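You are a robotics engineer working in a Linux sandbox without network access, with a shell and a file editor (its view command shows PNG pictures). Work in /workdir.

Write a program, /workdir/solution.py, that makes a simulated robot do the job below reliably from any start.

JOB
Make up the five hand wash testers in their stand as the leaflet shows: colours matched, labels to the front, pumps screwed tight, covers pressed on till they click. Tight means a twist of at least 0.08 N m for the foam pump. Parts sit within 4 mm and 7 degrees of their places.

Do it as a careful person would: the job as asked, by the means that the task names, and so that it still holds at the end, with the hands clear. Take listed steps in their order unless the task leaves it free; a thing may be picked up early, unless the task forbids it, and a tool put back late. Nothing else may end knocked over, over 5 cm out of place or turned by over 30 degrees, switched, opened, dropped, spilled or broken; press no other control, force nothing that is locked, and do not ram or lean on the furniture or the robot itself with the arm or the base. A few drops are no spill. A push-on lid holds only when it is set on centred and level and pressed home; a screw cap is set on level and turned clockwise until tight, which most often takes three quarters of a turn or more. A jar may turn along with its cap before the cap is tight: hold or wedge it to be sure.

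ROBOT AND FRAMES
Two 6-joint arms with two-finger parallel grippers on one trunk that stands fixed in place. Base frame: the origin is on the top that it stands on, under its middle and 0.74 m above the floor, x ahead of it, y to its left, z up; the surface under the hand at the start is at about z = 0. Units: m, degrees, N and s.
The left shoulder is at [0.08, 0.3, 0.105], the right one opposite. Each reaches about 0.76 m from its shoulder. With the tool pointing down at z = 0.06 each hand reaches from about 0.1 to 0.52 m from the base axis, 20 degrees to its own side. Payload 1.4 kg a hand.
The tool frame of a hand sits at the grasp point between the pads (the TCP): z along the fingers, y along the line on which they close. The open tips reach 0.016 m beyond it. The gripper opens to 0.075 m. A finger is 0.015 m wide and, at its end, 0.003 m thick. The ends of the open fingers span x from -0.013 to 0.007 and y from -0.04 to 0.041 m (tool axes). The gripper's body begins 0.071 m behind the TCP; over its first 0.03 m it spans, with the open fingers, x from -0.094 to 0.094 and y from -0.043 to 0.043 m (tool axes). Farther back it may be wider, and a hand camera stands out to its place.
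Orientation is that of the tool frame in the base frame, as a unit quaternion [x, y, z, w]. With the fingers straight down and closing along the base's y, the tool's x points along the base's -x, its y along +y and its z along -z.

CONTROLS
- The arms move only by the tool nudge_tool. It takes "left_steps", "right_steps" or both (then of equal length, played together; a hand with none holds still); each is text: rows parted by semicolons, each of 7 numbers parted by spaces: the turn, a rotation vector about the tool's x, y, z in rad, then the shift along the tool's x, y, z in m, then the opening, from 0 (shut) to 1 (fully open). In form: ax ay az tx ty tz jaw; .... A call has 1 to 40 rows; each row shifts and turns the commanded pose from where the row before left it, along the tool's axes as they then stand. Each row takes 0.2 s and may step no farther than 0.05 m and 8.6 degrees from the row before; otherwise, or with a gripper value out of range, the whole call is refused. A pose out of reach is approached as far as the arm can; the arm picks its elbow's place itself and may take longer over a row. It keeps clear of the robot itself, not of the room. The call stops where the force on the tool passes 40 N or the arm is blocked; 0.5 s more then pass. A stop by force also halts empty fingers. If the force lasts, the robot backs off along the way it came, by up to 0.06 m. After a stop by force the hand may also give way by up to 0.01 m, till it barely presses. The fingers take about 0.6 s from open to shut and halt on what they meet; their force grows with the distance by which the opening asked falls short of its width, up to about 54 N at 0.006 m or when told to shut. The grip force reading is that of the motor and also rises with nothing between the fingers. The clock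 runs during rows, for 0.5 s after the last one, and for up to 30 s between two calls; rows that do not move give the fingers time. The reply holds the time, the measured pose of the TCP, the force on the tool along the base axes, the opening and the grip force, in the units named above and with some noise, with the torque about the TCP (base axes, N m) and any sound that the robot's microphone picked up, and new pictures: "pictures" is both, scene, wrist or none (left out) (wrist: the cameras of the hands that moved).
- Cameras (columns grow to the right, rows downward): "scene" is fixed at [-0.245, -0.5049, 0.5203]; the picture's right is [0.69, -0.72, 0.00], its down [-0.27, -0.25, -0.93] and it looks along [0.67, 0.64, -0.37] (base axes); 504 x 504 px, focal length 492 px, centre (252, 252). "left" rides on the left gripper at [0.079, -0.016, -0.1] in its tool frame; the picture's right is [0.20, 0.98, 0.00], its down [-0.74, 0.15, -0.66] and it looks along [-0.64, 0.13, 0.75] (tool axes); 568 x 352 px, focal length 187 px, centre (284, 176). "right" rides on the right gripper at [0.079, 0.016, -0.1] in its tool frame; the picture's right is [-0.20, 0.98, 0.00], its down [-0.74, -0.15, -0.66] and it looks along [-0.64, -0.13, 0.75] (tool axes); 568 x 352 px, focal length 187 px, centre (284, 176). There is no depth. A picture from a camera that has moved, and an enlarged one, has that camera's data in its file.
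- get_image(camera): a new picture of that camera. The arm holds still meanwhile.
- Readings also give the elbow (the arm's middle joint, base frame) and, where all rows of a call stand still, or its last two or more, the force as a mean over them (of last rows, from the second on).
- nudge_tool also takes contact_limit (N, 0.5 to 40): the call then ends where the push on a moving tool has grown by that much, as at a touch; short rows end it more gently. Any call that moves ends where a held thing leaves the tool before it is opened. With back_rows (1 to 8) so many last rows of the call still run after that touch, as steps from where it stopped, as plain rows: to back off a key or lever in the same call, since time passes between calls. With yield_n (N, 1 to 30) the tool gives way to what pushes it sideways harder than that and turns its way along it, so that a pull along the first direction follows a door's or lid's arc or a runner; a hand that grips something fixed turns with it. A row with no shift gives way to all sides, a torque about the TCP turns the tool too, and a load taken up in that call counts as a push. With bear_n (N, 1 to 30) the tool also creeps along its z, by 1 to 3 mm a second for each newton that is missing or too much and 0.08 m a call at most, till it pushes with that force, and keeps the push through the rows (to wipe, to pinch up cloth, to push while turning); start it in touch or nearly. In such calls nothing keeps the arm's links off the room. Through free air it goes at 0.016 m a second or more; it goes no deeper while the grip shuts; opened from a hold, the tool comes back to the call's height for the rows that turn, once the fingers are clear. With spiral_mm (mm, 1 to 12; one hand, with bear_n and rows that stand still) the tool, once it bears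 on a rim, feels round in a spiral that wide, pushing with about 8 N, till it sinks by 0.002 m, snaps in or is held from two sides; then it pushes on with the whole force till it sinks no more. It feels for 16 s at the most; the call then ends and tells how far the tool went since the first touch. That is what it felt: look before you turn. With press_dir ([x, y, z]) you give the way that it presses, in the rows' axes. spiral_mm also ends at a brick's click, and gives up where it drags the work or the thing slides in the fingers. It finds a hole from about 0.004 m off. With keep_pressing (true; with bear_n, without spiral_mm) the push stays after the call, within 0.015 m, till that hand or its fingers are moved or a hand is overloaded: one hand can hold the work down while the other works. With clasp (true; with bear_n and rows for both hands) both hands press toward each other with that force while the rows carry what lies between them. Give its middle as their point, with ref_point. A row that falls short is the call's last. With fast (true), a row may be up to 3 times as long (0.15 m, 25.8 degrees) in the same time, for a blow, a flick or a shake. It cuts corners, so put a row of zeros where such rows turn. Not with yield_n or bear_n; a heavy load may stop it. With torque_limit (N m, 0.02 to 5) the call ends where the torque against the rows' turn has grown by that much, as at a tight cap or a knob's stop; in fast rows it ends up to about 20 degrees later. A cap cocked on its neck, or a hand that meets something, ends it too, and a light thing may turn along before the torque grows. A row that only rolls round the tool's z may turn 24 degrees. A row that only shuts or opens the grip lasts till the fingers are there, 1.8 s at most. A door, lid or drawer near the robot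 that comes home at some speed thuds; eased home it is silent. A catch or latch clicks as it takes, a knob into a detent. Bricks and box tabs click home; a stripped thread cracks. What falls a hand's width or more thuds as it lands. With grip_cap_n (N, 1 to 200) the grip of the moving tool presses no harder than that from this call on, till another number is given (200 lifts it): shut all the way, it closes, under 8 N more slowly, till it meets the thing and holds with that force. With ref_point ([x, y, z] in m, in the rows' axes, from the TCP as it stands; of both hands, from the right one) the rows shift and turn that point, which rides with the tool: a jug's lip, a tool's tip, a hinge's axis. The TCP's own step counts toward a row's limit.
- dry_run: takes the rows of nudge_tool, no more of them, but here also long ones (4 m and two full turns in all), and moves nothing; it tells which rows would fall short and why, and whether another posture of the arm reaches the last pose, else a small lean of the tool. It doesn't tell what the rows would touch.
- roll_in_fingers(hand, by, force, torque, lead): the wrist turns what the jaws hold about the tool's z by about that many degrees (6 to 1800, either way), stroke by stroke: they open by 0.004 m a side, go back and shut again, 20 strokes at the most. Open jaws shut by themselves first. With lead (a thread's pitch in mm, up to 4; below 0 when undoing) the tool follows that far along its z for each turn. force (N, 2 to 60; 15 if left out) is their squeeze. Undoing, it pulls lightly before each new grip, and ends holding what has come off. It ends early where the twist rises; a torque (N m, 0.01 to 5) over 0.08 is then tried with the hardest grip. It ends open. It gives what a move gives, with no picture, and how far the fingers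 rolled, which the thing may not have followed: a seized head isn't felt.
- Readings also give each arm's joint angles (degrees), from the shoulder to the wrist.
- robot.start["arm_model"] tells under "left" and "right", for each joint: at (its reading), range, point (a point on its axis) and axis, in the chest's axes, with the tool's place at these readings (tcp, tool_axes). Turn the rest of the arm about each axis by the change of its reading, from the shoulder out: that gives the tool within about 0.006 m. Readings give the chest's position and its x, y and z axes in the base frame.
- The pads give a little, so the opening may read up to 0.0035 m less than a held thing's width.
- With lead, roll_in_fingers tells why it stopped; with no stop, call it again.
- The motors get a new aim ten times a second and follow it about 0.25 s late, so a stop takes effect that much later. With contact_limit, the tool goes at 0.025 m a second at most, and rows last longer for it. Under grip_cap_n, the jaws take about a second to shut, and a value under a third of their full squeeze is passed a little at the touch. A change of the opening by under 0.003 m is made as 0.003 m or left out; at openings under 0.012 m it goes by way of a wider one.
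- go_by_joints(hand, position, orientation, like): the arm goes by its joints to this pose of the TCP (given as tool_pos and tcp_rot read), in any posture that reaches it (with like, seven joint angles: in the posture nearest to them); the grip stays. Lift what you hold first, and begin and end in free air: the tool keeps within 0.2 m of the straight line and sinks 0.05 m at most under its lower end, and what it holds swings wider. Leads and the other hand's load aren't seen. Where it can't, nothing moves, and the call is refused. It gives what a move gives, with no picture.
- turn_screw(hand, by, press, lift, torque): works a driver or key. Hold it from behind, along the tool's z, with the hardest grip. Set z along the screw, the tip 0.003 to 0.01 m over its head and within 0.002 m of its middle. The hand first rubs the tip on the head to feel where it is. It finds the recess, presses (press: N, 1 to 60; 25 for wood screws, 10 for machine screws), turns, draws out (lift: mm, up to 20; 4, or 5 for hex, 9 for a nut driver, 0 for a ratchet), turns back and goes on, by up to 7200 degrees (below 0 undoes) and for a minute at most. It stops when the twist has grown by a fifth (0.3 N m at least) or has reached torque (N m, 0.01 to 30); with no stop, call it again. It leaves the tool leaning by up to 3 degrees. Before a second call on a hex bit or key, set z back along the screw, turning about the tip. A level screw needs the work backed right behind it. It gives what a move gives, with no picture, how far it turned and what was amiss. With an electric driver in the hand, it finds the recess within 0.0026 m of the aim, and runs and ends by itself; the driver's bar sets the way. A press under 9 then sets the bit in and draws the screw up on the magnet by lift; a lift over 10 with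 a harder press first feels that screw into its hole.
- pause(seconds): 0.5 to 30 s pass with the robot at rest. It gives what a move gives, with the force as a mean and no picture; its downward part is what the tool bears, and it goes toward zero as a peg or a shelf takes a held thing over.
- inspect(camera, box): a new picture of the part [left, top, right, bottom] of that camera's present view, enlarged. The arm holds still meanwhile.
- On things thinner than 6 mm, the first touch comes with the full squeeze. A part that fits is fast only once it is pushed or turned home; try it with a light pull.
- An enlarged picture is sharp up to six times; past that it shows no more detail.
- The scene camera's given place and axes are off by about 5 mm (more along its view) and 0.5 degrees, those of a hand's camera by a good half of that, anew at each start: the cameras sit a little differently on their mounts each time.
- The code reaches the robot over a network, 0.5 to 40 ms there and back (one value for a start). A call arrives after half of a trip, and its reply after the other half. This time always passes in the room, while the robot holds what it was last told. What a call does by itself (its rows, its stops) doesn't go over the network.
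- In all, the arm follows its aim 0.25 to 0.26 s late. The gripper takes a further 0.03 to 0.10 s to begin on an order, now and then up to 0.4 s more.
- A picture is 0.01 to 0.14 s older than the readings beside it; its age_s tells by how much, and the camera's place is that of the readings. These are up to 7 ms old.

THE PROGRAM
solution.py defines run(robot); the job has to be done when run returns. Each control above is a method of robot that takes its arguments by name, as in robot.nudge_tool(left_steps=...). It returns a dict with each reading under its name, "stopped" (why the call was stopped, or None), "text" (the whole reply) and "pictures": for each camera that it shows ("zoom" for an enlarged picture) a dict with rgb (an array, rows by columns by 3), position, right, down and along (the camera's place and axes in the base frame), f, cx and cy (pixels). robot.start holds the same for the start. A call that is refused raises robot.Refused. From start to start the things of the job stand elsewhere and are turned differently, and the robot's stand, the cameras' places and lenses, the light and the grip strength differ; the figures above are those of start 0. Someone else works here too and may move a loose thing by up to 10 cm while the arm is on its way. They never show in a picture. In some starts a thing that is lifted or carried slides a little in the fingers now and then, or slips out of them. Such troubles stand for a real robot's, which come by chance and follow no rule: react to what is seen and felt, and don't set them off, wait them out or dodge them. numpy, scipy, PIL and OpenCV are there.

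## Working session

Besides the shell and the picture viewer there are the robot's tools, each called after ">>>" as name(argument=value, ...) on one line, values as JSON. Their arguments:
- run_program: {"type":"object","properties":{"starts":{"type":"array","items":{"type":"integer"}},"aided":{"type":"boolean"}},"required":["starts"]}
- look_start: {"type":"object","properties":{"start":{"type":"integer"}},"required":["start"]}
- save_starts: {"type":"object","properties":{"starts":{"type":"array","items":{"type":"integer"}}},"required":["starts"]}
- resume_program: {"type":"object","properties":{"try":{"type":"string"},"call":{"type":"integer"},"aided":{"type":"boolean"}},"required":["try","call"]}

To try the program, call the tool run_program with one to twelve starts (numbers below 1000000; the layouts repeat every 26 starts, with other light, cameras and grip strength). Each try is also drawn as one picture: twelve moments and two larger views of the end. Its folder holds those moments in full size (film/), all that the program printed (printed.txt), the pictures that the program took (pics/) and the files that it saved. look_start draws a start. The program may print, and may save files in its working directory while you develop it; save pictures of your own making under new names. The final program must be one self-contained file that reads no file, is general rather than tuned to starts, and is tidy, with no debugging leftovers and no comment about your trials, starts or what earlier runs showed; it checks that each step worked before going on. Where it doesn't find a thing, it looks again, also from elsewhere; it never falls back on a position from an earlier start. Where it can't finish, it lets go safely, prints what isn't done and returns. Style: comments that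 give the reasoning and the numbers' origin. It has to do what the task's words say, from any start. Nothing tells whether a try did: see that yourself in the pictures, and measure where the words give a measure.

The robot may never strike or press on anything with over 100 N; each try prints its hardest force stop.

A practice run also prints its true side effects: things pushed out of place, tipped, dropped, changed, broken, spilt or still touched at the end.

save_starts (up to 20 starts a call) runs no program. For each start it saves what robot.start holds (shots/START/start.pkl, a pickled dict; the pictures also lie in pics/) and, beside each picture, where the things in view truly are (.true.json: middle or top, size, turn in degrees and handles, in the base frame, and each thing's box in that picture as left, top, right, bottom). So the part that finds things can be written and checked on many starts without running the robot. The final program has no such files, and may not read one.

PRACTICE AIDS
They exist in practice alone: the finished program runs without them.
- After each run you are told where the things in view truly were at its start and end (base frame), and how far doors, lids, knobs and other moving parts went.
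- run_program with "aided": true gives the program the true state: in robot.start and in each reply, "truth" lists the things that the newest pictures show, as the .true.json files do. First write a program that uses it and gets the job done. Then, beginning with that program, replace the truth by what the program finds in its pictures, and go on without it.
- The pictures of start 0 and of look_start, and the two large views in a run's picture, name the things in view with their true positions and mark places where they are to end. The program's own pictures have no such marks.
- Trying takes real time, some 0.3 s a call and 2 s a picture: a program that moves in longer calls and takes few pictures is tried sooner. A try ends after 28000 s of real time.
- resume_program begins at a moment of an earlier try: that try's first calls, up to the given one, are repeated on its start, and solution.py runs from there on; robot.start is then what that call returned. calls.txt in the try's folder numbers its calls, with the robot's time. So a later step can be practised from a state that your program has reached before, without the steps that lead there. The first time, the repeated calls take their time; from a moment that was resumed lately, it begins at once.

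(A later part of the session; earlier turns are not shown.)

```bash
cd /workdir && wc -l src/*.py dev/*.py && cat src/00* src/10_geom.py src/20_shapes.py 2>/dev/null
```

```text
   125 src/10_geom.py
   165 src/20_shapes.py
   189 src/30_picture.py
    81 src/40_chain.py
   180 src/50_belief.py
   211 src/60_arm.py
   111 src/70_search.py
   254 src/75_world.py
   215 src/80_plan.py
   104 src/85_survey.py
   122 src/90_handle.py
   162 src/95_job.py
    70 dev/ba.py
     4 dev/build.py
    12 dev/calls.py
    27 dev/col.py
    12 dev/crop.py
     6 dev/ed.py
    29 dev/follow.py
    78 dev/full.py
    36 dev/kin.py
    13 dev/lay.py
    33 dev/log.py
     7 dev/m2.py
    11 dev/m3.py
    18 dev/m4.py
    22 dev/meas.py
    11 dev/mm.py
    10 dev/mont.py
    17 dev/mv.py
     7 dev/mv2.py
    22 dev/mv3.py
     9 dev/p1.py
    11 dev/pf.py
    27 dev/plan1.py
    12 dev/r1.py
    34 dev/r2.py
    45 dev/rp.py
     6 dev/stop.py
     2 dev/sv.py
    22 dev/t1.py
    23 dev/t10.py
    12 dev/t11.py
    14 dev/t12.py
    26 dev/t13.py
     9 dev/t14.py
    22 dev/t15.py
    14 dev/t16.py
    10 dev/t17.py
    11 dev/t18.py
    17 dev/t19.py
    65 dev/t2.py
    12 dev/t20.py
    16 dev/t21.py
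    11 dev/t22.py
     6 dev/t23.py
    13 dev/t24.py
    30 dev/t3.py
    27 dev/t4.py
    20 dev/t5.py
    15 dev/t6.py
    11 dev/t7.py
    17 dev/t8.py
    35 dev/t9.py
     9 dev/tw.py
    56 dev/x0.py
    41 dev/x1.py
    28 dev/x2.py
    16 dev/x3.py
     8 dev/x4.py
    14 dev/x5.py
    33 dev/x6.py
    40 dev/x7.py
    11 dev/x8.py
    11 dev/x9.py
  3235 total
import copy
import itertools
import math
from collections import namedtuple
from operator import itemgetter

import cv2
import numpy as np
from scipy.linalg import block_diag
from scipy.spatial import ConvexHull

MM = 0.001
DEG = math.pi / 180
UP = np.array([0.0, 0.0, 1.0])
FIRST = itemgetter(0)


class Trouble(Exception):
    """A step did not work out; the text says what was seen or felt."""


# ---------------------------------------------------------------- poses

def rot(vector):
    return cv2.Rodrigues(np.asarray(vector, float))[0]


def rotvec(R):
    """The rotation vector of R; the sine form keeps very small turns exact."""
    v = np.array([R[2, 1] - R[1, 2], R[0, 2] - R[2, 0], R[1, 0] - R[0, 1]]) / 2
    s, c = np.linalg.norm(v), (np.trace(R) - 1) / 2
    if c < -0.9:
        return cv2.Rodrigues(np.ascontiguousarray(R))[0].ravel()
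    return v * (math.atan2(s, c) / s) if s > 1e-9 else v


def from_quaternion(xyzw):
    sine = size(xyzw[:3])
    return rot(np.multiply(xyzw[:3], 2 * math.atan2(sine, xyzw[3]) / max(sine, 1e-9)))


def to_quaternion(R):
    vector = rotvec(R)
    return np.r_[vector * np.sinc(size(vector) / (2 * math.pi)) / 2, math.cos(size(vector) / 2)]


def pose(p=(0, 0, 0), R=None):
    T = np.eye(4)
    T[:3, 3] = p
    if R is not None:
        T[:3, :3] = R
    return T


def standing(x, y, z=0.0, yaw=0.0):
    return pose((x, y, z), rot(UP * yaw))


def inverse(T):
    return pose(-T[:3, :3].T @ T[:3, 3], T[:3, :3].T)


def place(T, points):
    return np.asarray(points) @ T[:3, :3].T + T[:3, 3]


def carried(frames, balls):
    """Balls (x, y, z, radius) given in each of an array of frames, in the base frame."""
    centres = balls[..., :3] @ frames[:, :3, :3].transpose(0, 2, 1) + frames[:, None, :3, 3]
    return np.concatenate([centres, np.broadcast_to(balls[..., 3:], centres.shape[:2] + (1,))], 2)


def shifted(T, by):
    """A pose, or an array of poses, moved along the base axes."""
    result = np.array(T)
    result[..., :3, 3] += by
    return result


def backed(T, by):
    """A tool pose, or an array of them, drawn back along its fingers."""
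    return T @ pose((0, 0, -by))


def twisted(T, twist):
    """T after a shift (first three) and a turn (last three) along its own axes."""
    return T @ pose(twist[:3], rot(twist[3:]))


def gap(A, B):
    """Shift and turn, along the base axes, that lead from A to B."""
    return np.r_[B[:3, 3] - A[:3, 3], rotvec(B[:3, :3] @ A[:3, :3].T)]


def moved(T, step):
    """T after a shift and turn along the base axes: undoes gap()."""
    return pose(T[:3, 3] + step[:3], rot(step[3:]) @ T[:3, :3])


def own_axes(T):
    """Maps a small motion along T's own axes to (shift at the base origin, turn)."""
    R, M = T[:3, :3], np.zeros((6, 6))
    M[:3, :3] = M[3:, 3:] = R
    M[:3, 3:] = np.cross(T[:3, 3], R.T).T
    return M


def yaw_of(T):
    return math.atan2(T[1, 0], T[0, 0])


def lean_of(T):
    return math.acos(np.clip(T[2, 2], -1, 1))


def wrap(angle):
    return (angle + math.pi) % (2 * math.pi) - math.pi


def unit(v):
    return v / np.linalg.norm(v)


def size(v):
    return float(np.linalg.norm(v))
# ---------------------------------------------------------------- shapes
# Sizes in mm, measured in enlarged pictures. Each thing's frame is at the middle of its foot.

def ring(z, half_x, half_y=None, corner=None, n=8):
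    """Points round a rounded rectangle, or a circle if only a radius is given."""
    half_y = half_x if half_y is None else half_y
    corner = half_x if corner is None else corner
    a = (np.arange(4 * n) + 0.5) * math.pi / (2 * n)
    c, s = np.cos(a), np.sin(a)
    x = np.sign(c) * (half_x - corner) + corner * c
    y = np.sign(s) * (half_y - corner) + corner * s
    return np.c_[x, y, np.full(4 * n, z)] * MM


class Solid:
    """A convex piece. Its corners give its outline, its faces tell what it hides.

    `look` names what its edge is told by: "own" paint, "wood", "white", "dark", or None for no edge.
    """

    def __init__(self, look, corners, coarse=None, rounding=0.0):
        self.look, self.corners, self.rounding = look, corners, rounding
        self.coarse = corners if coarse is None else coarse
        faces = ConvexHull(self.coarse).equations
        self.faces = faces[np.unique(np.round(faces, 4), axis=0, return_index=True)[1]]
        self.centre, self.half = (corners.max(0) + corners.min(0)) / 2, np.ptp(corners, axis=0) / 2

    def hides(self, eye, points, margin):
        """Which lines of sight meet the piece, grown by margin: before their points, and at all."""
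        normals = self.faces[:, :3]
        at_eye = normals @ eye + self.faces[:, 3] - margin
        rate = (points - eye) @ normals.T
        cross = -at_eye / np.where(np.abs(rate) < 1e-12, 1e-12, rate)
        enter = np.where(rate < 0, cross, 0).max(1)
        leave = np.where(rate >= 0, cross, np.inf).min(1)
        return (enter < leave) & (enter < 1), enter < leave

    def distance(self, points):
        """Signed distance from the upright, round-cornered box that encloses the piece."""
        x, y, z = (np.abs(points - self.centre) - self.half).T
        x, y = x + self.rounding, y + self.rounding
        side = np.hypot(np.maximum(x, 0), np.maximum(y, 0)) + np.minimum(np.maximum(x, y), 0) - self.rounding
        return np.hypot(np.maximum(side, 0), np.maximum(z, 0)) + np.minimum(np.maximum(side, z), 0)


def turned(look, *rings, at=(0, 0, 0)):
    fine, coarse = (np.vstack([ring(*r, n=n) for r in rings]) + np.multiply(at, MM) for n in (8, 3))
    return Solid(look, fine, coarse, max(r[-1] for r in rings if r[1] == max(w[1] for w in rings)) * MM)


def block(look, x, y, z):
    return Solid(look, np.array([(a, b, c) for a in x for b in y for c in z]) * MM)


class Shape:
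    """Convex pieces, and the rims of holes, which look darker inside."""

    def __init__(self, solids, rims=()):
        self.solids, self.rims = solids, rims
        self.corners = np.vstack([s.coarse for s in solids])
        self.low, self.high = self.corners.min(0), self.corners.max(0)
        self.middle = (self.low + self.high) / 2
        self.radius = np.linalg.norm(self.corners - self.middle, axis=1).max()


# The leaflet's order of the pockets, from the left for someone who faces the tags. The tags are on
# the stand's -y face, and a bottle's label is on its own -y face.
COLOURS = ("pink", "yellow", "green", "blue", "orange")
POCKET_PITCH, STAND_TOP = 76 * MM, 34 * MM
POCKET_X = dict(zip(COLOURS, np.arange(-2, 3) * POCKET_PITCH))
STAND = Shape([block("wood", (-195, 195), (-34.8, 34.8), (0, 34))],
              [np.array([(x + a * 23.8 * MM, b * 16.8 * MM, STAND_TOP) for a, b in ((1, 1), (-1, 1), (-1, -1), (1, -1))])
               for x in POCKET_X.values()])
RACK = Shape([block("wood", (-125, 125), (-40, 40), (0, 6)), block("wood", (-125, 125), (-22, 22), (6, 72))])
RACK_PITCH = 50 * MM
BOTTLE = Shape([turned("own", (0, 20.7, 13.6, 2.6), (2, 22.8, 15.7, 3.6), (70.5, 22.8, 15.7, 3.6),
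                       (72.7, 20.8, 13.7, 2.6), (74, 11.5)),
                turned("own", (72, 11.5), (85.5, 11.5), (86.5, 10.8))], [ring(86.5, 8.4)])
# From the tip up: tube, chamber, collar, the tier that takes the cover, stem and head.
PUMP = Shape([turned(None, (0, 2), (42, 2)), turned(None, (40, 2), (46, 6), (57.5, 6)),
              turned("own", (57.5, 16.2), (58.5, 16.7), (72.3, 16.7), (73.3, 16)),
              turned("own", (72.3, 13.3), (80.6, 13.3), (82.1, 12.1)),
              turned(None, (82.1, 5), (90.6, 5)), turned("white", (90.6, 9), (100.6, 9), (101.6, 8))])
COVER = Shape([turned("own", (0, 15.5), (33.5, 15.5), (34.2, 14.8))])
COVER_TOP = UP * COVER.high[2]

# The hand, in the tool frame. A finger's pad lies in y = 0: rows of z, its back edge's x, its thickness.
FINGER = np.array([(14.5, -6.1, 1.75), (-14, -27.5, 7.1), (-37, -43.3, 16.9), (-57, -90, 23), (-74, -90, 25)])
FINGER_FRONT = 7.0
HAND = Shape([block(None, (-95, 7), (-48, 48), (-110, -70)), turned(None, (-175, 30), (-94, 30), at=(-44, 0, 0))])
LENS = Shape([block(None, (-16, 16), (-16, 16), (-30, 2))])
FULL_OPENING = 0.075


def finger_shape(side):
    cuts = [[(x, side * y, z) for x, y in ((FINGER_FRONT, 0), (FINGER_FRONT, thick), (back, 0), (back, 1.75))]
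            for z, back, thick in FINGER]
    return Shape([Solid(look, np.array(a + b) * MM) for look, a, b in zip(("dark", "dark", None, None), cuts, cuts[1:])])


def hand_balls():
    """Balls that fill the shut hand: x, y, z, radius, and the side to which each goes as the hand opens.

    The last one is the camera's, counted from its lens.
    """
    balls = []
    for z, count in ((13.5, 2), (7, 3), (0, 3), (-8, 3), (-17, 4), (-28, 4), (-42, 4), (-60, 5)):
        back, thick = (np.interp(-z, -FINGER[:, 0], column) for column in FINGER[:, 1:].T)
        radius = max(thick / 2, 2.0)
        balls += [(x, side * thick / 2, z, radius, side) for side in (1, -1)
                  for x in np.linspace(back + radius, FINGER_FRONT - radius, count)]
    balls += [(x, y, -86, 17, 0) for x in (-82, -56, -30, -6) for y in (-32, 0, 32)]
    balls += [(-44, 0, -120, 34, 0), (-44, 0, -160, 38, 0), (20, 0, -120, 14, 0), (55, 0, -118, 18, 0), (9, 0, -12, 23, 0)]
    return np.array(balls) * (MM, MM, MM, MM, 1)


HAND_BALLS = hand_balls()
DOWN = np.diag([-1.0, 1.0, -1.0])
PAD = np.array([0.0, 0.0, 8 * MM])    # the spot between the pads that goes onto a thing's axis
TIP_CORNERS = np.array([(-5.0, 0.0, 16.0), (7.0, 0.0, 16.0)]) * MM    # of the shut fingers' end


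def tool_pose(p, heading, tilt):
    """A pose whose fingers point down, tilted about the closing line toward the heading."""
    return pose(p, rot(UP * heading) @ rot((0, -tilt, 0)) @ DOWN)


def yaws(frame, step_deg, span_deg=360):
    """A frame turned about the upright through the base origin, in even steps."""
    return np.array([standing(0, 0, 0, a * DEG) @ frame for a in range(0, span_deg, step_deg)])


def resting(grip_height, height, axis=(0, 0, 0)):
    """A thing turned by `axis` (degrees), with its grip point at a height over the origin."""
    return pose((0, 0, height * MM), rot(np.multiply(axis, DEG))) @ pose((0, 0, -grip_height * MM))


class Kind:
    """What bottles, pumps and covers each have in common (mm, degrees, N).

    grip: the height on it at which the pads close. sides: the headings from which they do, with its width
    there; a round thing has one and may be spun to any. rests: the ways in which it stands or lies, the
    proper one first. stops: those of them in which it may be put down. seat: its final height over its
    base's foot. gates: the heights over the seat at which it is checked on the way in, with the sideways
    error allowed there, which is small just above a tight fit.
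    """

    def __init__(self, name, shape, grip, sides, squeeze, rests, stops, seat, gates):
        self.name, self.shape, self.squeeze, self.round = name, shape, squeeze, len(sides) == 1
        self.grip, self.seat, self.gates = UP * grip * MM, seat * MM, np.multiply(gates, MM)
        self.rests = [resting(grip, *rest) for rest in rests]
        self.stops = [self.rests[k] for k in stops]
        self.spins = yaws(np.eye(4), 15 if self.round else 360)
        choices = [(heading * DEG, tilt * DEG, width * MM) for heading, width in sides for tilt in range(-140, 141, 10)]
        self.grasps = np.array([backed(tool_pose(self.grip, heading, tilt), PAD[2]) for heading, tilt, _ in choices])
        self.widths = np.array([width for _, _, width in choices])


# Grip heights leave the fingertips clear of the stand, the rack's top and the pump's collar.
BOTTLES = Kind("bottle", BOTTLE, grip=52, sides=[(0, 31.7), (90, 45.6), (180, 31.7), (270, 45.6)], squeeze=20,
               rests=[(52,), (16, (90, 0, 0)), (23, (0, 90, 0))], stops=[0], seat=8, gates=[(31, 1), (14, 4), (0, 4)])
PUMPS = Kind("pump", PUMP, grip=69.5, sides=[(0, 33.4)], squeeze=15,
             rests=[(83.5,), (16.5, (0, 100, 0))], stops=[1], seat=16.5, gates=[(77, 2.5), (17, 1), (10, 5)])
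COVERS = Kind("cover", COVER, grip=20, sides=[(0, 31)], squeeze=8,
              rests=[(20,), (15.5, (0, 90, 0))], stops=[0, 1], seat=74.4, gates=[(33, 1.3), (13, 1), (1, 4)])
```

```bash
cd /workdir && cat src/30_picture.py src/40_chain.py src/50_belief.py
```

```text
# ---------------------------------------------------------------- pictures

# Hue (degrees) and saturation of each paint and of the wood, with the grey top made neutral.
PAINT = {"pink": (-30, 0, 0.27, 0.85), "yellow": (41, 55, 0.62, 1.2), "green": (105, 152, 0.38, 1.2),
         "blue": (207, 234, 0.52, 1.2), "orange": (3, 23.3, 0.5, 1.2), "wood": (22, 41, 0.30, 0.86)}


def hue_and_saturation(rgb):
    hsv = cv2.cvtColor(np.ascontiguousarray(rgb, np.float32), cv2.COLOR_RGB2HSV)
    # Gloss makes orange paler and a little redder. The slant in the hue keeps it apart from the wood.
    hue = (hsv[..., 0] + 60) % 360 - 60 + 7 * (0.9 - hsv[..., 1])
    # Grain makes near-black pixels look colourful, so their saturation is faded out.
    return hue, hsv[..., 1] * np.clip((hsv[..., 2] - 6) / 10, 0, 1)


def paint_share(hue, saturation, look):
    """0 to 1: how well each pixel matches a paint."""
    low, high, pale, deep = PAINT[look]
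    by_hue = np.minimum(hue - low, high - hue) / 4 + 0.5
    by_saturation = np.minimum(saturation - pale, deep - saturation) / 0.1 + 0.5
    return np.clip(by_hue, 0, 1) * np.clip(by_saturation, 0, 1)


def grey_balance(rgb):
    """The colour cast, from the nearly grey pixels: top and walls fill most of a whole picture."""
    pixels = rgb[::3, ::3].reshape(-1, 3).astype(np.float32)
    top = pixels.max(1)
    grey = pixels[(top > 45) & (top < 245) & (top - pixels.min(1) < 0.3 * top)]
    return np.median(grey / grey.mean(1, keepdims=True), 0)


class Picture:
    """A picture with its lens. `frame` is where the camera is now believed to have been, and `screens`
    are the robot's own parts, which may be in the way."""

    def __init__(self, data, camera, balance):
        self.camera, self.f = camera, data["f"]
        self.centre = np.array([data["cx"], data["cy"]]) - 0.5
        self.rgb = cv2.GaussianBlur(data["rgb"].astype(np.float32) / balance, (0, 0), 0.7)
        self.extent = np.array(self.rgb.shape[1::-1])
        axes = rot(rotvec(np.array([data["right"], data["down"], data["along"]], float).T))
        self.frame = pose(data["position"], axes)
        self.unsure, self.shares, self.screens = 0.0, {}, []

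    def follow_camera(self, n):
        """Takes the camera's newest place, unless it has moved on; tells how the filter moves the picture."""
        if self.unsure:
            return np.zeros((6, n))
        self.frame = self.camera.frame
        return self.camera.motion(n)

    def still(self):
        """A copy that no longer follows or corrects its camera, and is trusted to a millimetre."""
        picture = copy.copy(self)
        picture.unsure = 1 * MM
        picture.screens = [Thing(screen.shape, screen.frame) for screen in self.screens]
        return picture

    def share(self, look):
        if not self.shares:
            hue, saturation = hue_and_saturation(self.rgb)
            self.shares.update({name: paint_share(hue, saturation, name) for name in PAINT})
        return self.shares[look]

    def project(self, points):
        """Pixels and depths of points given in the base frame."""
        local = (points - self.frame[:3, 3]) @ self.frame[:3, :3]
        depth = local[..., 2]
        return local[..., :2] / np.maximum(depth, 1e-3)[..., None] * self.f + self.centre, depth

    def shows(self, pixels, depth, border=0):
        return (depth > 0.015) & (pixels >= border).all(-1) & (pixels <= self.extent - 1 - border).all(-1)

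    def rays(self, pixels):
        flat = (np.asarray(pixels, float) - self.centre) / self.f
        return np.concatenate([flat, np.ones_like(flat[..., :1])], -1) @ self.frame[:3, :3].T

    def sample(self, pixels):
        pixels = pixels.astype(np.float32)
        return cv2.remap(self.rgb, pixels[..., 0], pixels[..., 1], cv2.INTER_LINEAR, borderMode=cv2.BORDER_REPLICATE)

    def find_edges(self, pixels, normals, look, reach):
        """How far along each outward normal the true edge lies (px), and how clear it is (0 to 1)."""
        band = 4
        steps = np.arange(-reach - band, reach + band + 1)
        lines = pixels[:, None] + steps[:, None] * normals[:, None]
        side = (normals[:, ::-1] * (1, -1))[:, None]
        profile = sum(self.sample(lines + k * side) for k in (-1, 0, 1)) / 3
        if look in PAINT:
            level = paint_share(*hue_and_saturation(profile), look)
        else:
            level = np.log(profile.mean(2) + 6) * (-1.6 if look == "dark" else 2.5)
        sums = np.cumsum(np.pad(level, ((0, 0), (1, 0))), 1)
        at = np.arange(band, len(steps) - band)
        contrast = ((sums[:, at] - sums[:, at - band]) - (sums[:, at + band + 1] - sums[:, at + 1])) / band
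        if look == "white":
            contrast = np.abs(contrast)
        # Of several edges the nearer one is likelier.
        nearness = 1 - 0.5 * (steps[at] / (reach + 1)) ** 2
        best = at[np.argmax(np.tanh(contrast) * nearness, 1)]
        rows = np.arange(len(pixels))
        clear = np.clip(contrast[rows, best - band], 0, 1)
        # A paint's share flips off-centre in a blurred edge; the steepest colour change does not.
        slope = np.zeros(level.shape)
        slope[:, 1:-1] = np.linalg.norm(profile[:, 2:] - profile[:, :-2], axis=2)
        near = best[:, None] + np.arange(-2, 3)
        peak = near[rows, np.argmax(slope[rows[:, None], near], 1)]
        a, b, c = (slope[rows, peak + k] for k in (-1, 0, 1))
        fraction = np.clip((a - c) / np.minimum(2 * (a - 2 * b + c), -1e-6), -0.5, 0.5)
        inside = self.shows(lines[rows, peak], np.ones(len(rows)), border=band)
        return steps[peak] + fraction, clear * inside


def along_loop(picture, loop, spacing):
    """Evenly spread points on a closed line in space, with their normals out of it in the picture."""
    eye, axis = picture.frame[:3, 3], picture.frame[:3, 2]
    # Only what lies 20 mm or more before the camera counts.
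    a, b = loop, np.roll(loop, -1, 0)
    da, db = (a - eye) @ axis, (b - eye) @ axis
    front = np.maximum(da, db) > 0.02
    cut = a + (b - a) * ((0.02 - da) / np.where(da == db, 1, db - da))[:, None]
    a, b = np.where(da[:, None] < 0.02, cut, a), np.where(db[:, None] < 0.02, cut, b)
    (pa, da), (pb, db) = picture.project(a), picture.project(b)
    length = np.linalg.norm(pb - pa, axis=1) * front
    ends = np.cumsum(length)
    marks = np.arange(spacing / 2, ends[-1], max(spacing, ends[-1] / 4000))
    k = np.searchsorted(ends, marks)
    share = 1 - (ends[k] - marks) / length[k]
    share = share * da[k] / (share * da[k] + (1 - share) * db[k])
    points = a[k] + share[:, None] * (b[k] - a[k])
    normals = ((pb - pa)[k] / length[k, None])[:, ::-1] * (1, -1)
    # Which way round the loop runs is judged in space, as part of it may lie behind the camera.
    if np.cross(loop - eye, np.roll(loop, -1, 0) - eye).sum(0) @ (loop.mean(0) - eye) < 0:
        normals = -normals
    return points, normals


def outline_loop(eye, corners):
    """The corners of a convex piece that make its outline as seen from eye, in order."""
    rays = corners - eye
    rays /= np.linalg.norm(rays, axis=1, keepdims=True)
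    axis = unit(rays.mean(0))
    u = unit(np.cross(axis, (0.6, 0.64, 0.48)))
    flat = np.c_[rays @ u, rays @ np.cross(axis, u)] / np.maximum(rays @ axis, 0.02)[:, None]
    return corners[cv2.convexHull(flat.astype(np.float32) * 1000, returnPoints=False).ravel()]


def outline(picture, thing, others, spacing=5):
    """Visible edge points of a thing: a list of (look, points, normals), one for each piece."""
    eye, T = picture.frame[:3, 3], thing.frame
    loops = [(s.look, s, outline_loop(eye, place(T, s.corners))) for s in thing.shape.solids if s.look]
    if (eye - T[:3, 3]) @ T[:3, 2] > thing.shape.high[2]:
        loops += [("dark", None, place(T, rim)) for rim in thing.shape.rims]
    found = []
    for look, solid, loop in loops:
        points, normals = along_loop(picture, loop, spacing)
        keep = picture.shows(*picture.project(points), border=3)
        points, normals = points[keep], normals[keep]
        if not len(points):
            continue
        look = thing.colour if look == "own" else look
        keep = np.ones(len(points), bool)
        if solid is not None:
            own_eye, own_points = place(inverse(T), eye), place(inverse(T), points)
            for other in thing.shape.solids:
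                if other is not solid:
                    before, in_line = other.hides(own_eye, own_points, 0.3 * MM)
                    keep &= ~(in_line if other.look == solid.look else before)
        keep &= ~hidden(eye, points, [o for o in others if o is not thing], look)
        if keep.any():
            found.append((look, points[keep], normals[keep]))
    return found


def hidden(eye, points, things, paint=None):
    """Which points lie behind one of the things, or nearly. A paint's edge is also lost before that paint."""
    result, blur = np.zeros(len(points), bool), 1.5 * MM
    rays = points - eye
    rays /= np.linalg.norm(rays, axis=1, keepdims=True)
    for thing in things:
        to_middle = place(thing.frame, thing.shape.middle) - eye
        near = to_middle @ to_middle - np.maximum(rays @ to_middle, 0) ** 2 < (thing.shape.radius + blur) ** 2
        if near.any():
            back = inverse(thing.frame)
            own_eye, own_points = place(back, eye), place(back, points[near])
            for solid in thing.shape.solids:
                before, in_line = solid.hides(own_eye, own_points, blur)
                result[near] |= in_line if solid.look == "own" and thing.colour == paint else before
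    return result
# ---------------------------------------------------------------- kinematics

REAL_JOINTS = [0, 1, 3, 4, 5, 6]    # the third of the seven readings is a dummy


def turns(axis, angles):
    """Rotation matrices about one axis for an array of angles."""
    K = np.cross(np.eye(3), axis)
    a = np.asarray(angles)[..., None, None]
    return np.eye(3) + np.sin(a) * K + (1 - np.cos(a)) * (K @ K)


def spin(R, v):
    return (R @ np.asarray(v)[..., None])[..., 0]


def angle_about(axis, a, b):
    """The turn about axis that brings a in line with b."""
    return np.arctan2(np.cross(a, b) @ axis, (a * b).sum(-1) - (a @ axis) * (b @ axis))


class Chain:
    """One arm's geometry as the robot describes it. All methods take whole arrays of poses."""

    def __init__(self, model, chest):
        self.at = np.radians(model["at"])[REAL_JOINTS]
        self.low, self.high = np.radians(model["range"])[REAL_JOINTS].T
        self.points = np.array(model["point"])[REAL_JOINTS] + chest
        self.axes = np.array([unit(a) for a in np.array(model["axis"])[REAL_JOINTS]])
        self.home = pose(np.add(model["tcp"], chest), rot(rotvec(np.array(model["tool_axes"]).T)))
        # The last two axes cross in the plane of the arm, which allows a solution in closed form.
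        self.wrist = self.points[5] + self.axes[5] * ((self.points[4] - self.points[5]) @ self.axes[5])
        # A straight elbow and a wrist turned square to the arm lose a freedom: keep well short of both.
        straight = self.at[2] - angle_about(self.axes[1], *np.diff(self.points[1:4], axis=0))
        self.low[2] = straight + 15 * DEG
        self.low[4] += 12 * DEG
        self.high[4] -= 12 * DEG

    def links(self, q):
        """How each link has moved from where the model shows it."""
        T = np.zeros(q.shape + (4, 4))
        for i in range(6):
            R = turns(self.axes[i], q[..., i] - self.at[i])
            T[..., i, :3, :3], T[..., i, :3, 3], T[..., i, 3, 3] = R, self.points[i] - R @ self.points[i], 1
            if i:
                T[..., i, :, :] = T[..., i - 1, :, :] @ T[..., i, :, :]
        return T

    def forward(self, q):
        return self.links(q)[..., 5, :, :] @ self.home

    def screws(self, q, about=np.zeros(3)):
        """Shift of the point `about` and turn of the hand for a unit turn of each joint (6 by 6)."""
        T = self.links(q)
        axes = spin(T[:, :3, :3], self.axes)
        points = spin(T[:, :3, :3], self.points) + T[:, :3, 3]
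        return np.vstack([np.cross(axes, about - points).T, axes.T])

    def solve(self, T):
        """Joint angles, elbow up, for tool poses; not a number where a pose is too far off."""
        (p1, p2, p3, p4, _, _), (a1, a2, _, _, a5, a6) = self.points, self.axes
        D = T @ inverse(self.home)
        wrist = D[..., :3, :3] @ self.wrist + D[..., :3, 3]
        t1 = angle_about(a1, self.wrist - p1, wrist - p1)
        back = turns(a1, -t1)
        R = back @ D[..., :3, :3]
        side, across = a2 @ a6, a2 @ np.cross(a5, a6)
        t5 = (np.arcsin(np.clip((R @ a6) @ a2, -1, 1)) - math.asin(side)) * np.sign(across)
        R5 = turns(a5, t5)
        pitch = angle_about(a2, R5 @ a6, R @ a6)
        t6 = angle_about(a6, a2 @ R, a2 @ R5)
        reach = spin(back, wrist - p1) + p1 - turns(a2, pitch) @ (self.wrist - p4) - p2
        upper, fore = p3 - p2, p4 - p3
        bend = ((reach ** 2).sum(-1) - upper @ upper - fore @ fore) / (2 * size(upper) * size(fore))
        t3 = np.arccos(np.where(np.abs(bend) < 1, bend, np.nan)) - angle_about(a2, upper, fore)
        t2 = angle_about(a2, upper + turns(a2, t3) @ fore, reach)
        return self.at + np.stack([t1, t2, t3, wrap(pitch - t2 - t3), t5, t6], -1)

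    def room(self, q):
        """How far the tightest joint is from its end; below 0 where there is no solution."""
        return np.nan_to_num(np.minimum(q - self.low, self.high - q).min(-1), nan=-1.0)
# ---------------------------------------------------------------- what is believed

class Thing:
    """Something with a place. It rides on its parent: a hand, the stand, a bottle or nothing."""

    def __init__(self, shape, state=None, parent=None, colour=None, name=None):
        self.shape, self.state, self.parent, self.colour, self.name = shape, state, parent, colour, name
        self.slot, self.found = None, False

    @property
    def frame(self):
        return self.state if self.parent is None else self.parent.frame @ self.state

    def adjust(self, state, step):
        self.state = twisted(state, step)

    def motion(self, n):
        """How it moves (shift at the base origin, turn) with each of the filter's n numbers."""
        M = np.zeros((6, n)) if self.parent is None else self.parent.motion(n)
        if self.slot is not None:
            M[:, self.slot] = own_axes(self.frame)
        return M


class Part(Thing):
    """A bottle, pump or cover, which is to end at `seat` in the frame of `base`.

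    `facing` sums up the signs that a bottle's label is on its -y face.
    """

    def __init__(self, kind, colour, base):
        super().__init__(kind.shape, np.eye(4), colour=colour, name=f"{colour} {kind.name}")
        self.kind, self.base, self.facing = kind, base, 0.0
        self.seat = pose((POCKET_X[colour] * (kind is BOTTLES), 0, kind.seat))
        self.origin, self.fast, self.given_up = None, False, False
        self.moves, self.fastenings, self.pushes = 0, 0, []

    @property
    def goal(self):
        return self.base.frame @ self.seat

    @property
    def placed(self):
        """Whether it is on its base, a bottle with its label to the front."""
        return self.found and self.parent is self.base and (self.kind.round or self.state[0, 0] > 0.9)

    @property
    def upright(self):
        return lean_of(self.frame) < 25 * DEG


class Belief:
    """One Kalman filter over all that is known only roughly: cameras, joints and things.

    The readings are degrees off and the pockets leave under a millimetre, so every picture is used to
    correct the arm that took it as well as the things that it shows.
    """

    def __init__(self):
        self.P, self.members = np.zeros((0, 0)), []

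    def admit(self, member, sigmas):
        member.slot = slice(len(self.P), len(self.P) + len(sigmas))
        self.P = block_diag(self.P, np.diag(np.square(sigmas)))
        self.members.append(member)
        return member

    def put(self, thing, frame, parent=None):
        """Starts a thing afresh at a place; doubt() then says how well that is known."""
        thing.parent, thing.state = parent, frame if parent is None else inverse(parent.frame) @ frame
        self.P[thing.slot, :] = self.P[:, thing.slot] = 0

    def attach(self, thing, parent):
        """Lets a thing ride on another parent from now on, and keeps all that is known of its place."""
        n, frame = len(self.P), thing.frame
        F = np.eye(n)
        F[thing.slot] = np.linalg.solve(own_axes(frame), thing.motion(n) - (parent.motion(n) if parent else 0))
        self.P = F @ self.P @ F.T
        thing.parent, thing.state = parent, inverse(parent.frame) @ frame if parent else frame

    def doubt(self, thing, shift_mm, turn_deg, axes=None):
        """Adds doubt along and about the axes of the frame `axes`; by default upright ones at its middle."""
        T = thing.frame
        axes = pose(place(T, thing.shape.middle)) if axes is None else axes
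        sigmas = np.r_[np.multiply(shift_mm, MM), np.multiply(turn_deg, DEG)]
        M = np.linalg.solve(own_axes(T), own_axes(axes)) * sigmas
        self.P[thing.slot, thing.slot] += M @ M.T

    def save(self):
        return self.P.copy(), [(m, m.state, getattr(m, "parent", None)) for m in self.members]

    def restore(self, saved):
        self.P = saved[0].copy()
        for member, state, parent in saved[1]:
            member.parent = parent
            member.adjust(state, np.zeros(member.slot.stop - member.slot.start))

    def fit(self, pictures, things, blockers, start=None):
        """Moves the belief until the things' outlines lie on the pictures' edges.

        `start` is a first guess at the correction. Returns for each thing how many outline points
        should show, and at how many of them an edge was found.
        """
        n, before = len(self.P), [m.state for m in self.members]
        total, first_reach, dropped, P = np.zeros(n) if start is None else start, {}, set(), self.P
        for narrowing in (1, 0.45, 0.2, 0) if start is None else (0.45, 0.3, 0.2, 0):
            for member, state in zip(self.members, before):
                member.adjust(state, total[member.slot])
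            groups = []
            for picture in pictures:
                lens = picture.follow_camera(n)
                for thing in things:
                    group = Edges(picture, thing, blockers, thing.motion(n) - lens)
                    if len(group.pull):
                        key = (picture, thing)
                        group.search(max(3, round(narrowing * first_reach.setdefault(key, group.spread(self.P)))))
                        group.used = key not in dropped
                        groups.append(group)
            step = np.zeros(n)
            for patience in (3, 1.5, 1, 1):
                A, b = np.zeros((n, n)), np.zeros(n)
                for group in groups:
                    if group.used:
                        weighted = group.pull.T * group.weights(step, patience)
                        A += group.motion.T @ (weighted @ group.pull) @ group.motion
                        b += group.motion.T @ (weighted @ group.offset)
                P = np.linalg.solve(np.eye(n) + self.P @ A, self.P)
                step = P @ (b + A @ total) - total
            total = total + step
            # What still finds few edges is elsewhere or hidden, and must not pull at the rest.
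            if narrowing < 0.3:
                dropped = {(g.picture, g.thing) for g in groups if g.matched(step).mean() < 0.3}
        for member, state in zip(self.members, before):
            member.adjust(state, total[member.slot])
        self.P = (P + P.T) / 2
        for picture in pictures:
            picture.follow_camera(n)
        support = {thing: np.zeros(2) for thing in things}
        for group in groups:
            support[group.thing] += len(group.pull), group.matched(step).sum()
        return support


class Edges:
    """One thing's outline in one picture, and the edges found near it."""

    def __init__(self, picture, thing, blockers, motion):
        self.picture, self.thing, self.motion = picture, thing, motion
        self.pieces = outline(picture, thing, blockers + picture.screens)
        points = np.vstack([np.zeros((0, 3))] + [piece[1] for piece in self.pieces])
        normals = np.vstack([np.zeros((0, 2))] + [piece[2] for piece in self.pieces])
        pixels, depth = picture.project(points)
        along = np.c_[normals * picture.f, -((pixels - picture.centre) * normals).sum(1)] / depth[:, None]
        along = along @ picture.frame[:3, :3].T
        self.pull = np.c_[along, np.cross(points, along)]
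        # Edges are found to 0.35 px and the shapes are good to 0.2 mm.
        self.noise = np.hypot(0.35, (0.2 * MM + picture.unsure) * picture.f / depth)

    def spread(self, P):
        """How far from the outline (px) its edges may lie, by what is not yet known."""
        variance = ((self.pull @ (self.motion @ P @ self.motion.T)) * self.pull).sum(1)
        return min(2.5 * math.sqrt(np.percentile(variance + self.noise ** 2, 75)) + 2, 40)

    def search(self, reach):
        found = [self.picture.find_edges(self.picture.project(points)[0], normals, look, reach)
                 for look, points, normals in self.pieces]
        self.reach = reach
        self.offset, clear = (np.concatenate(column) for column in zip(*found))
        self.clear = clear > 0.35

    def misfit(self, step):
        return np.abs(self.offset - self.pull @ (self.motion @ step))

    def weights(self, step, patience):
        scale = patience * np.maximum(1.5 * self.noise, self.reach / 6)
        # Neighbouring points err alike, so a whole outline counts as some 25 measurements.
        return self.clear / (1 + (self.misfit(step) / scale) ** 2) ** 2 / self.noise ** 2 * min(1, 25 / len(self.noise))

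    def matched(self, step):
        return self.clear & (self.misfit(step) < 2.5 * self.noise)
```

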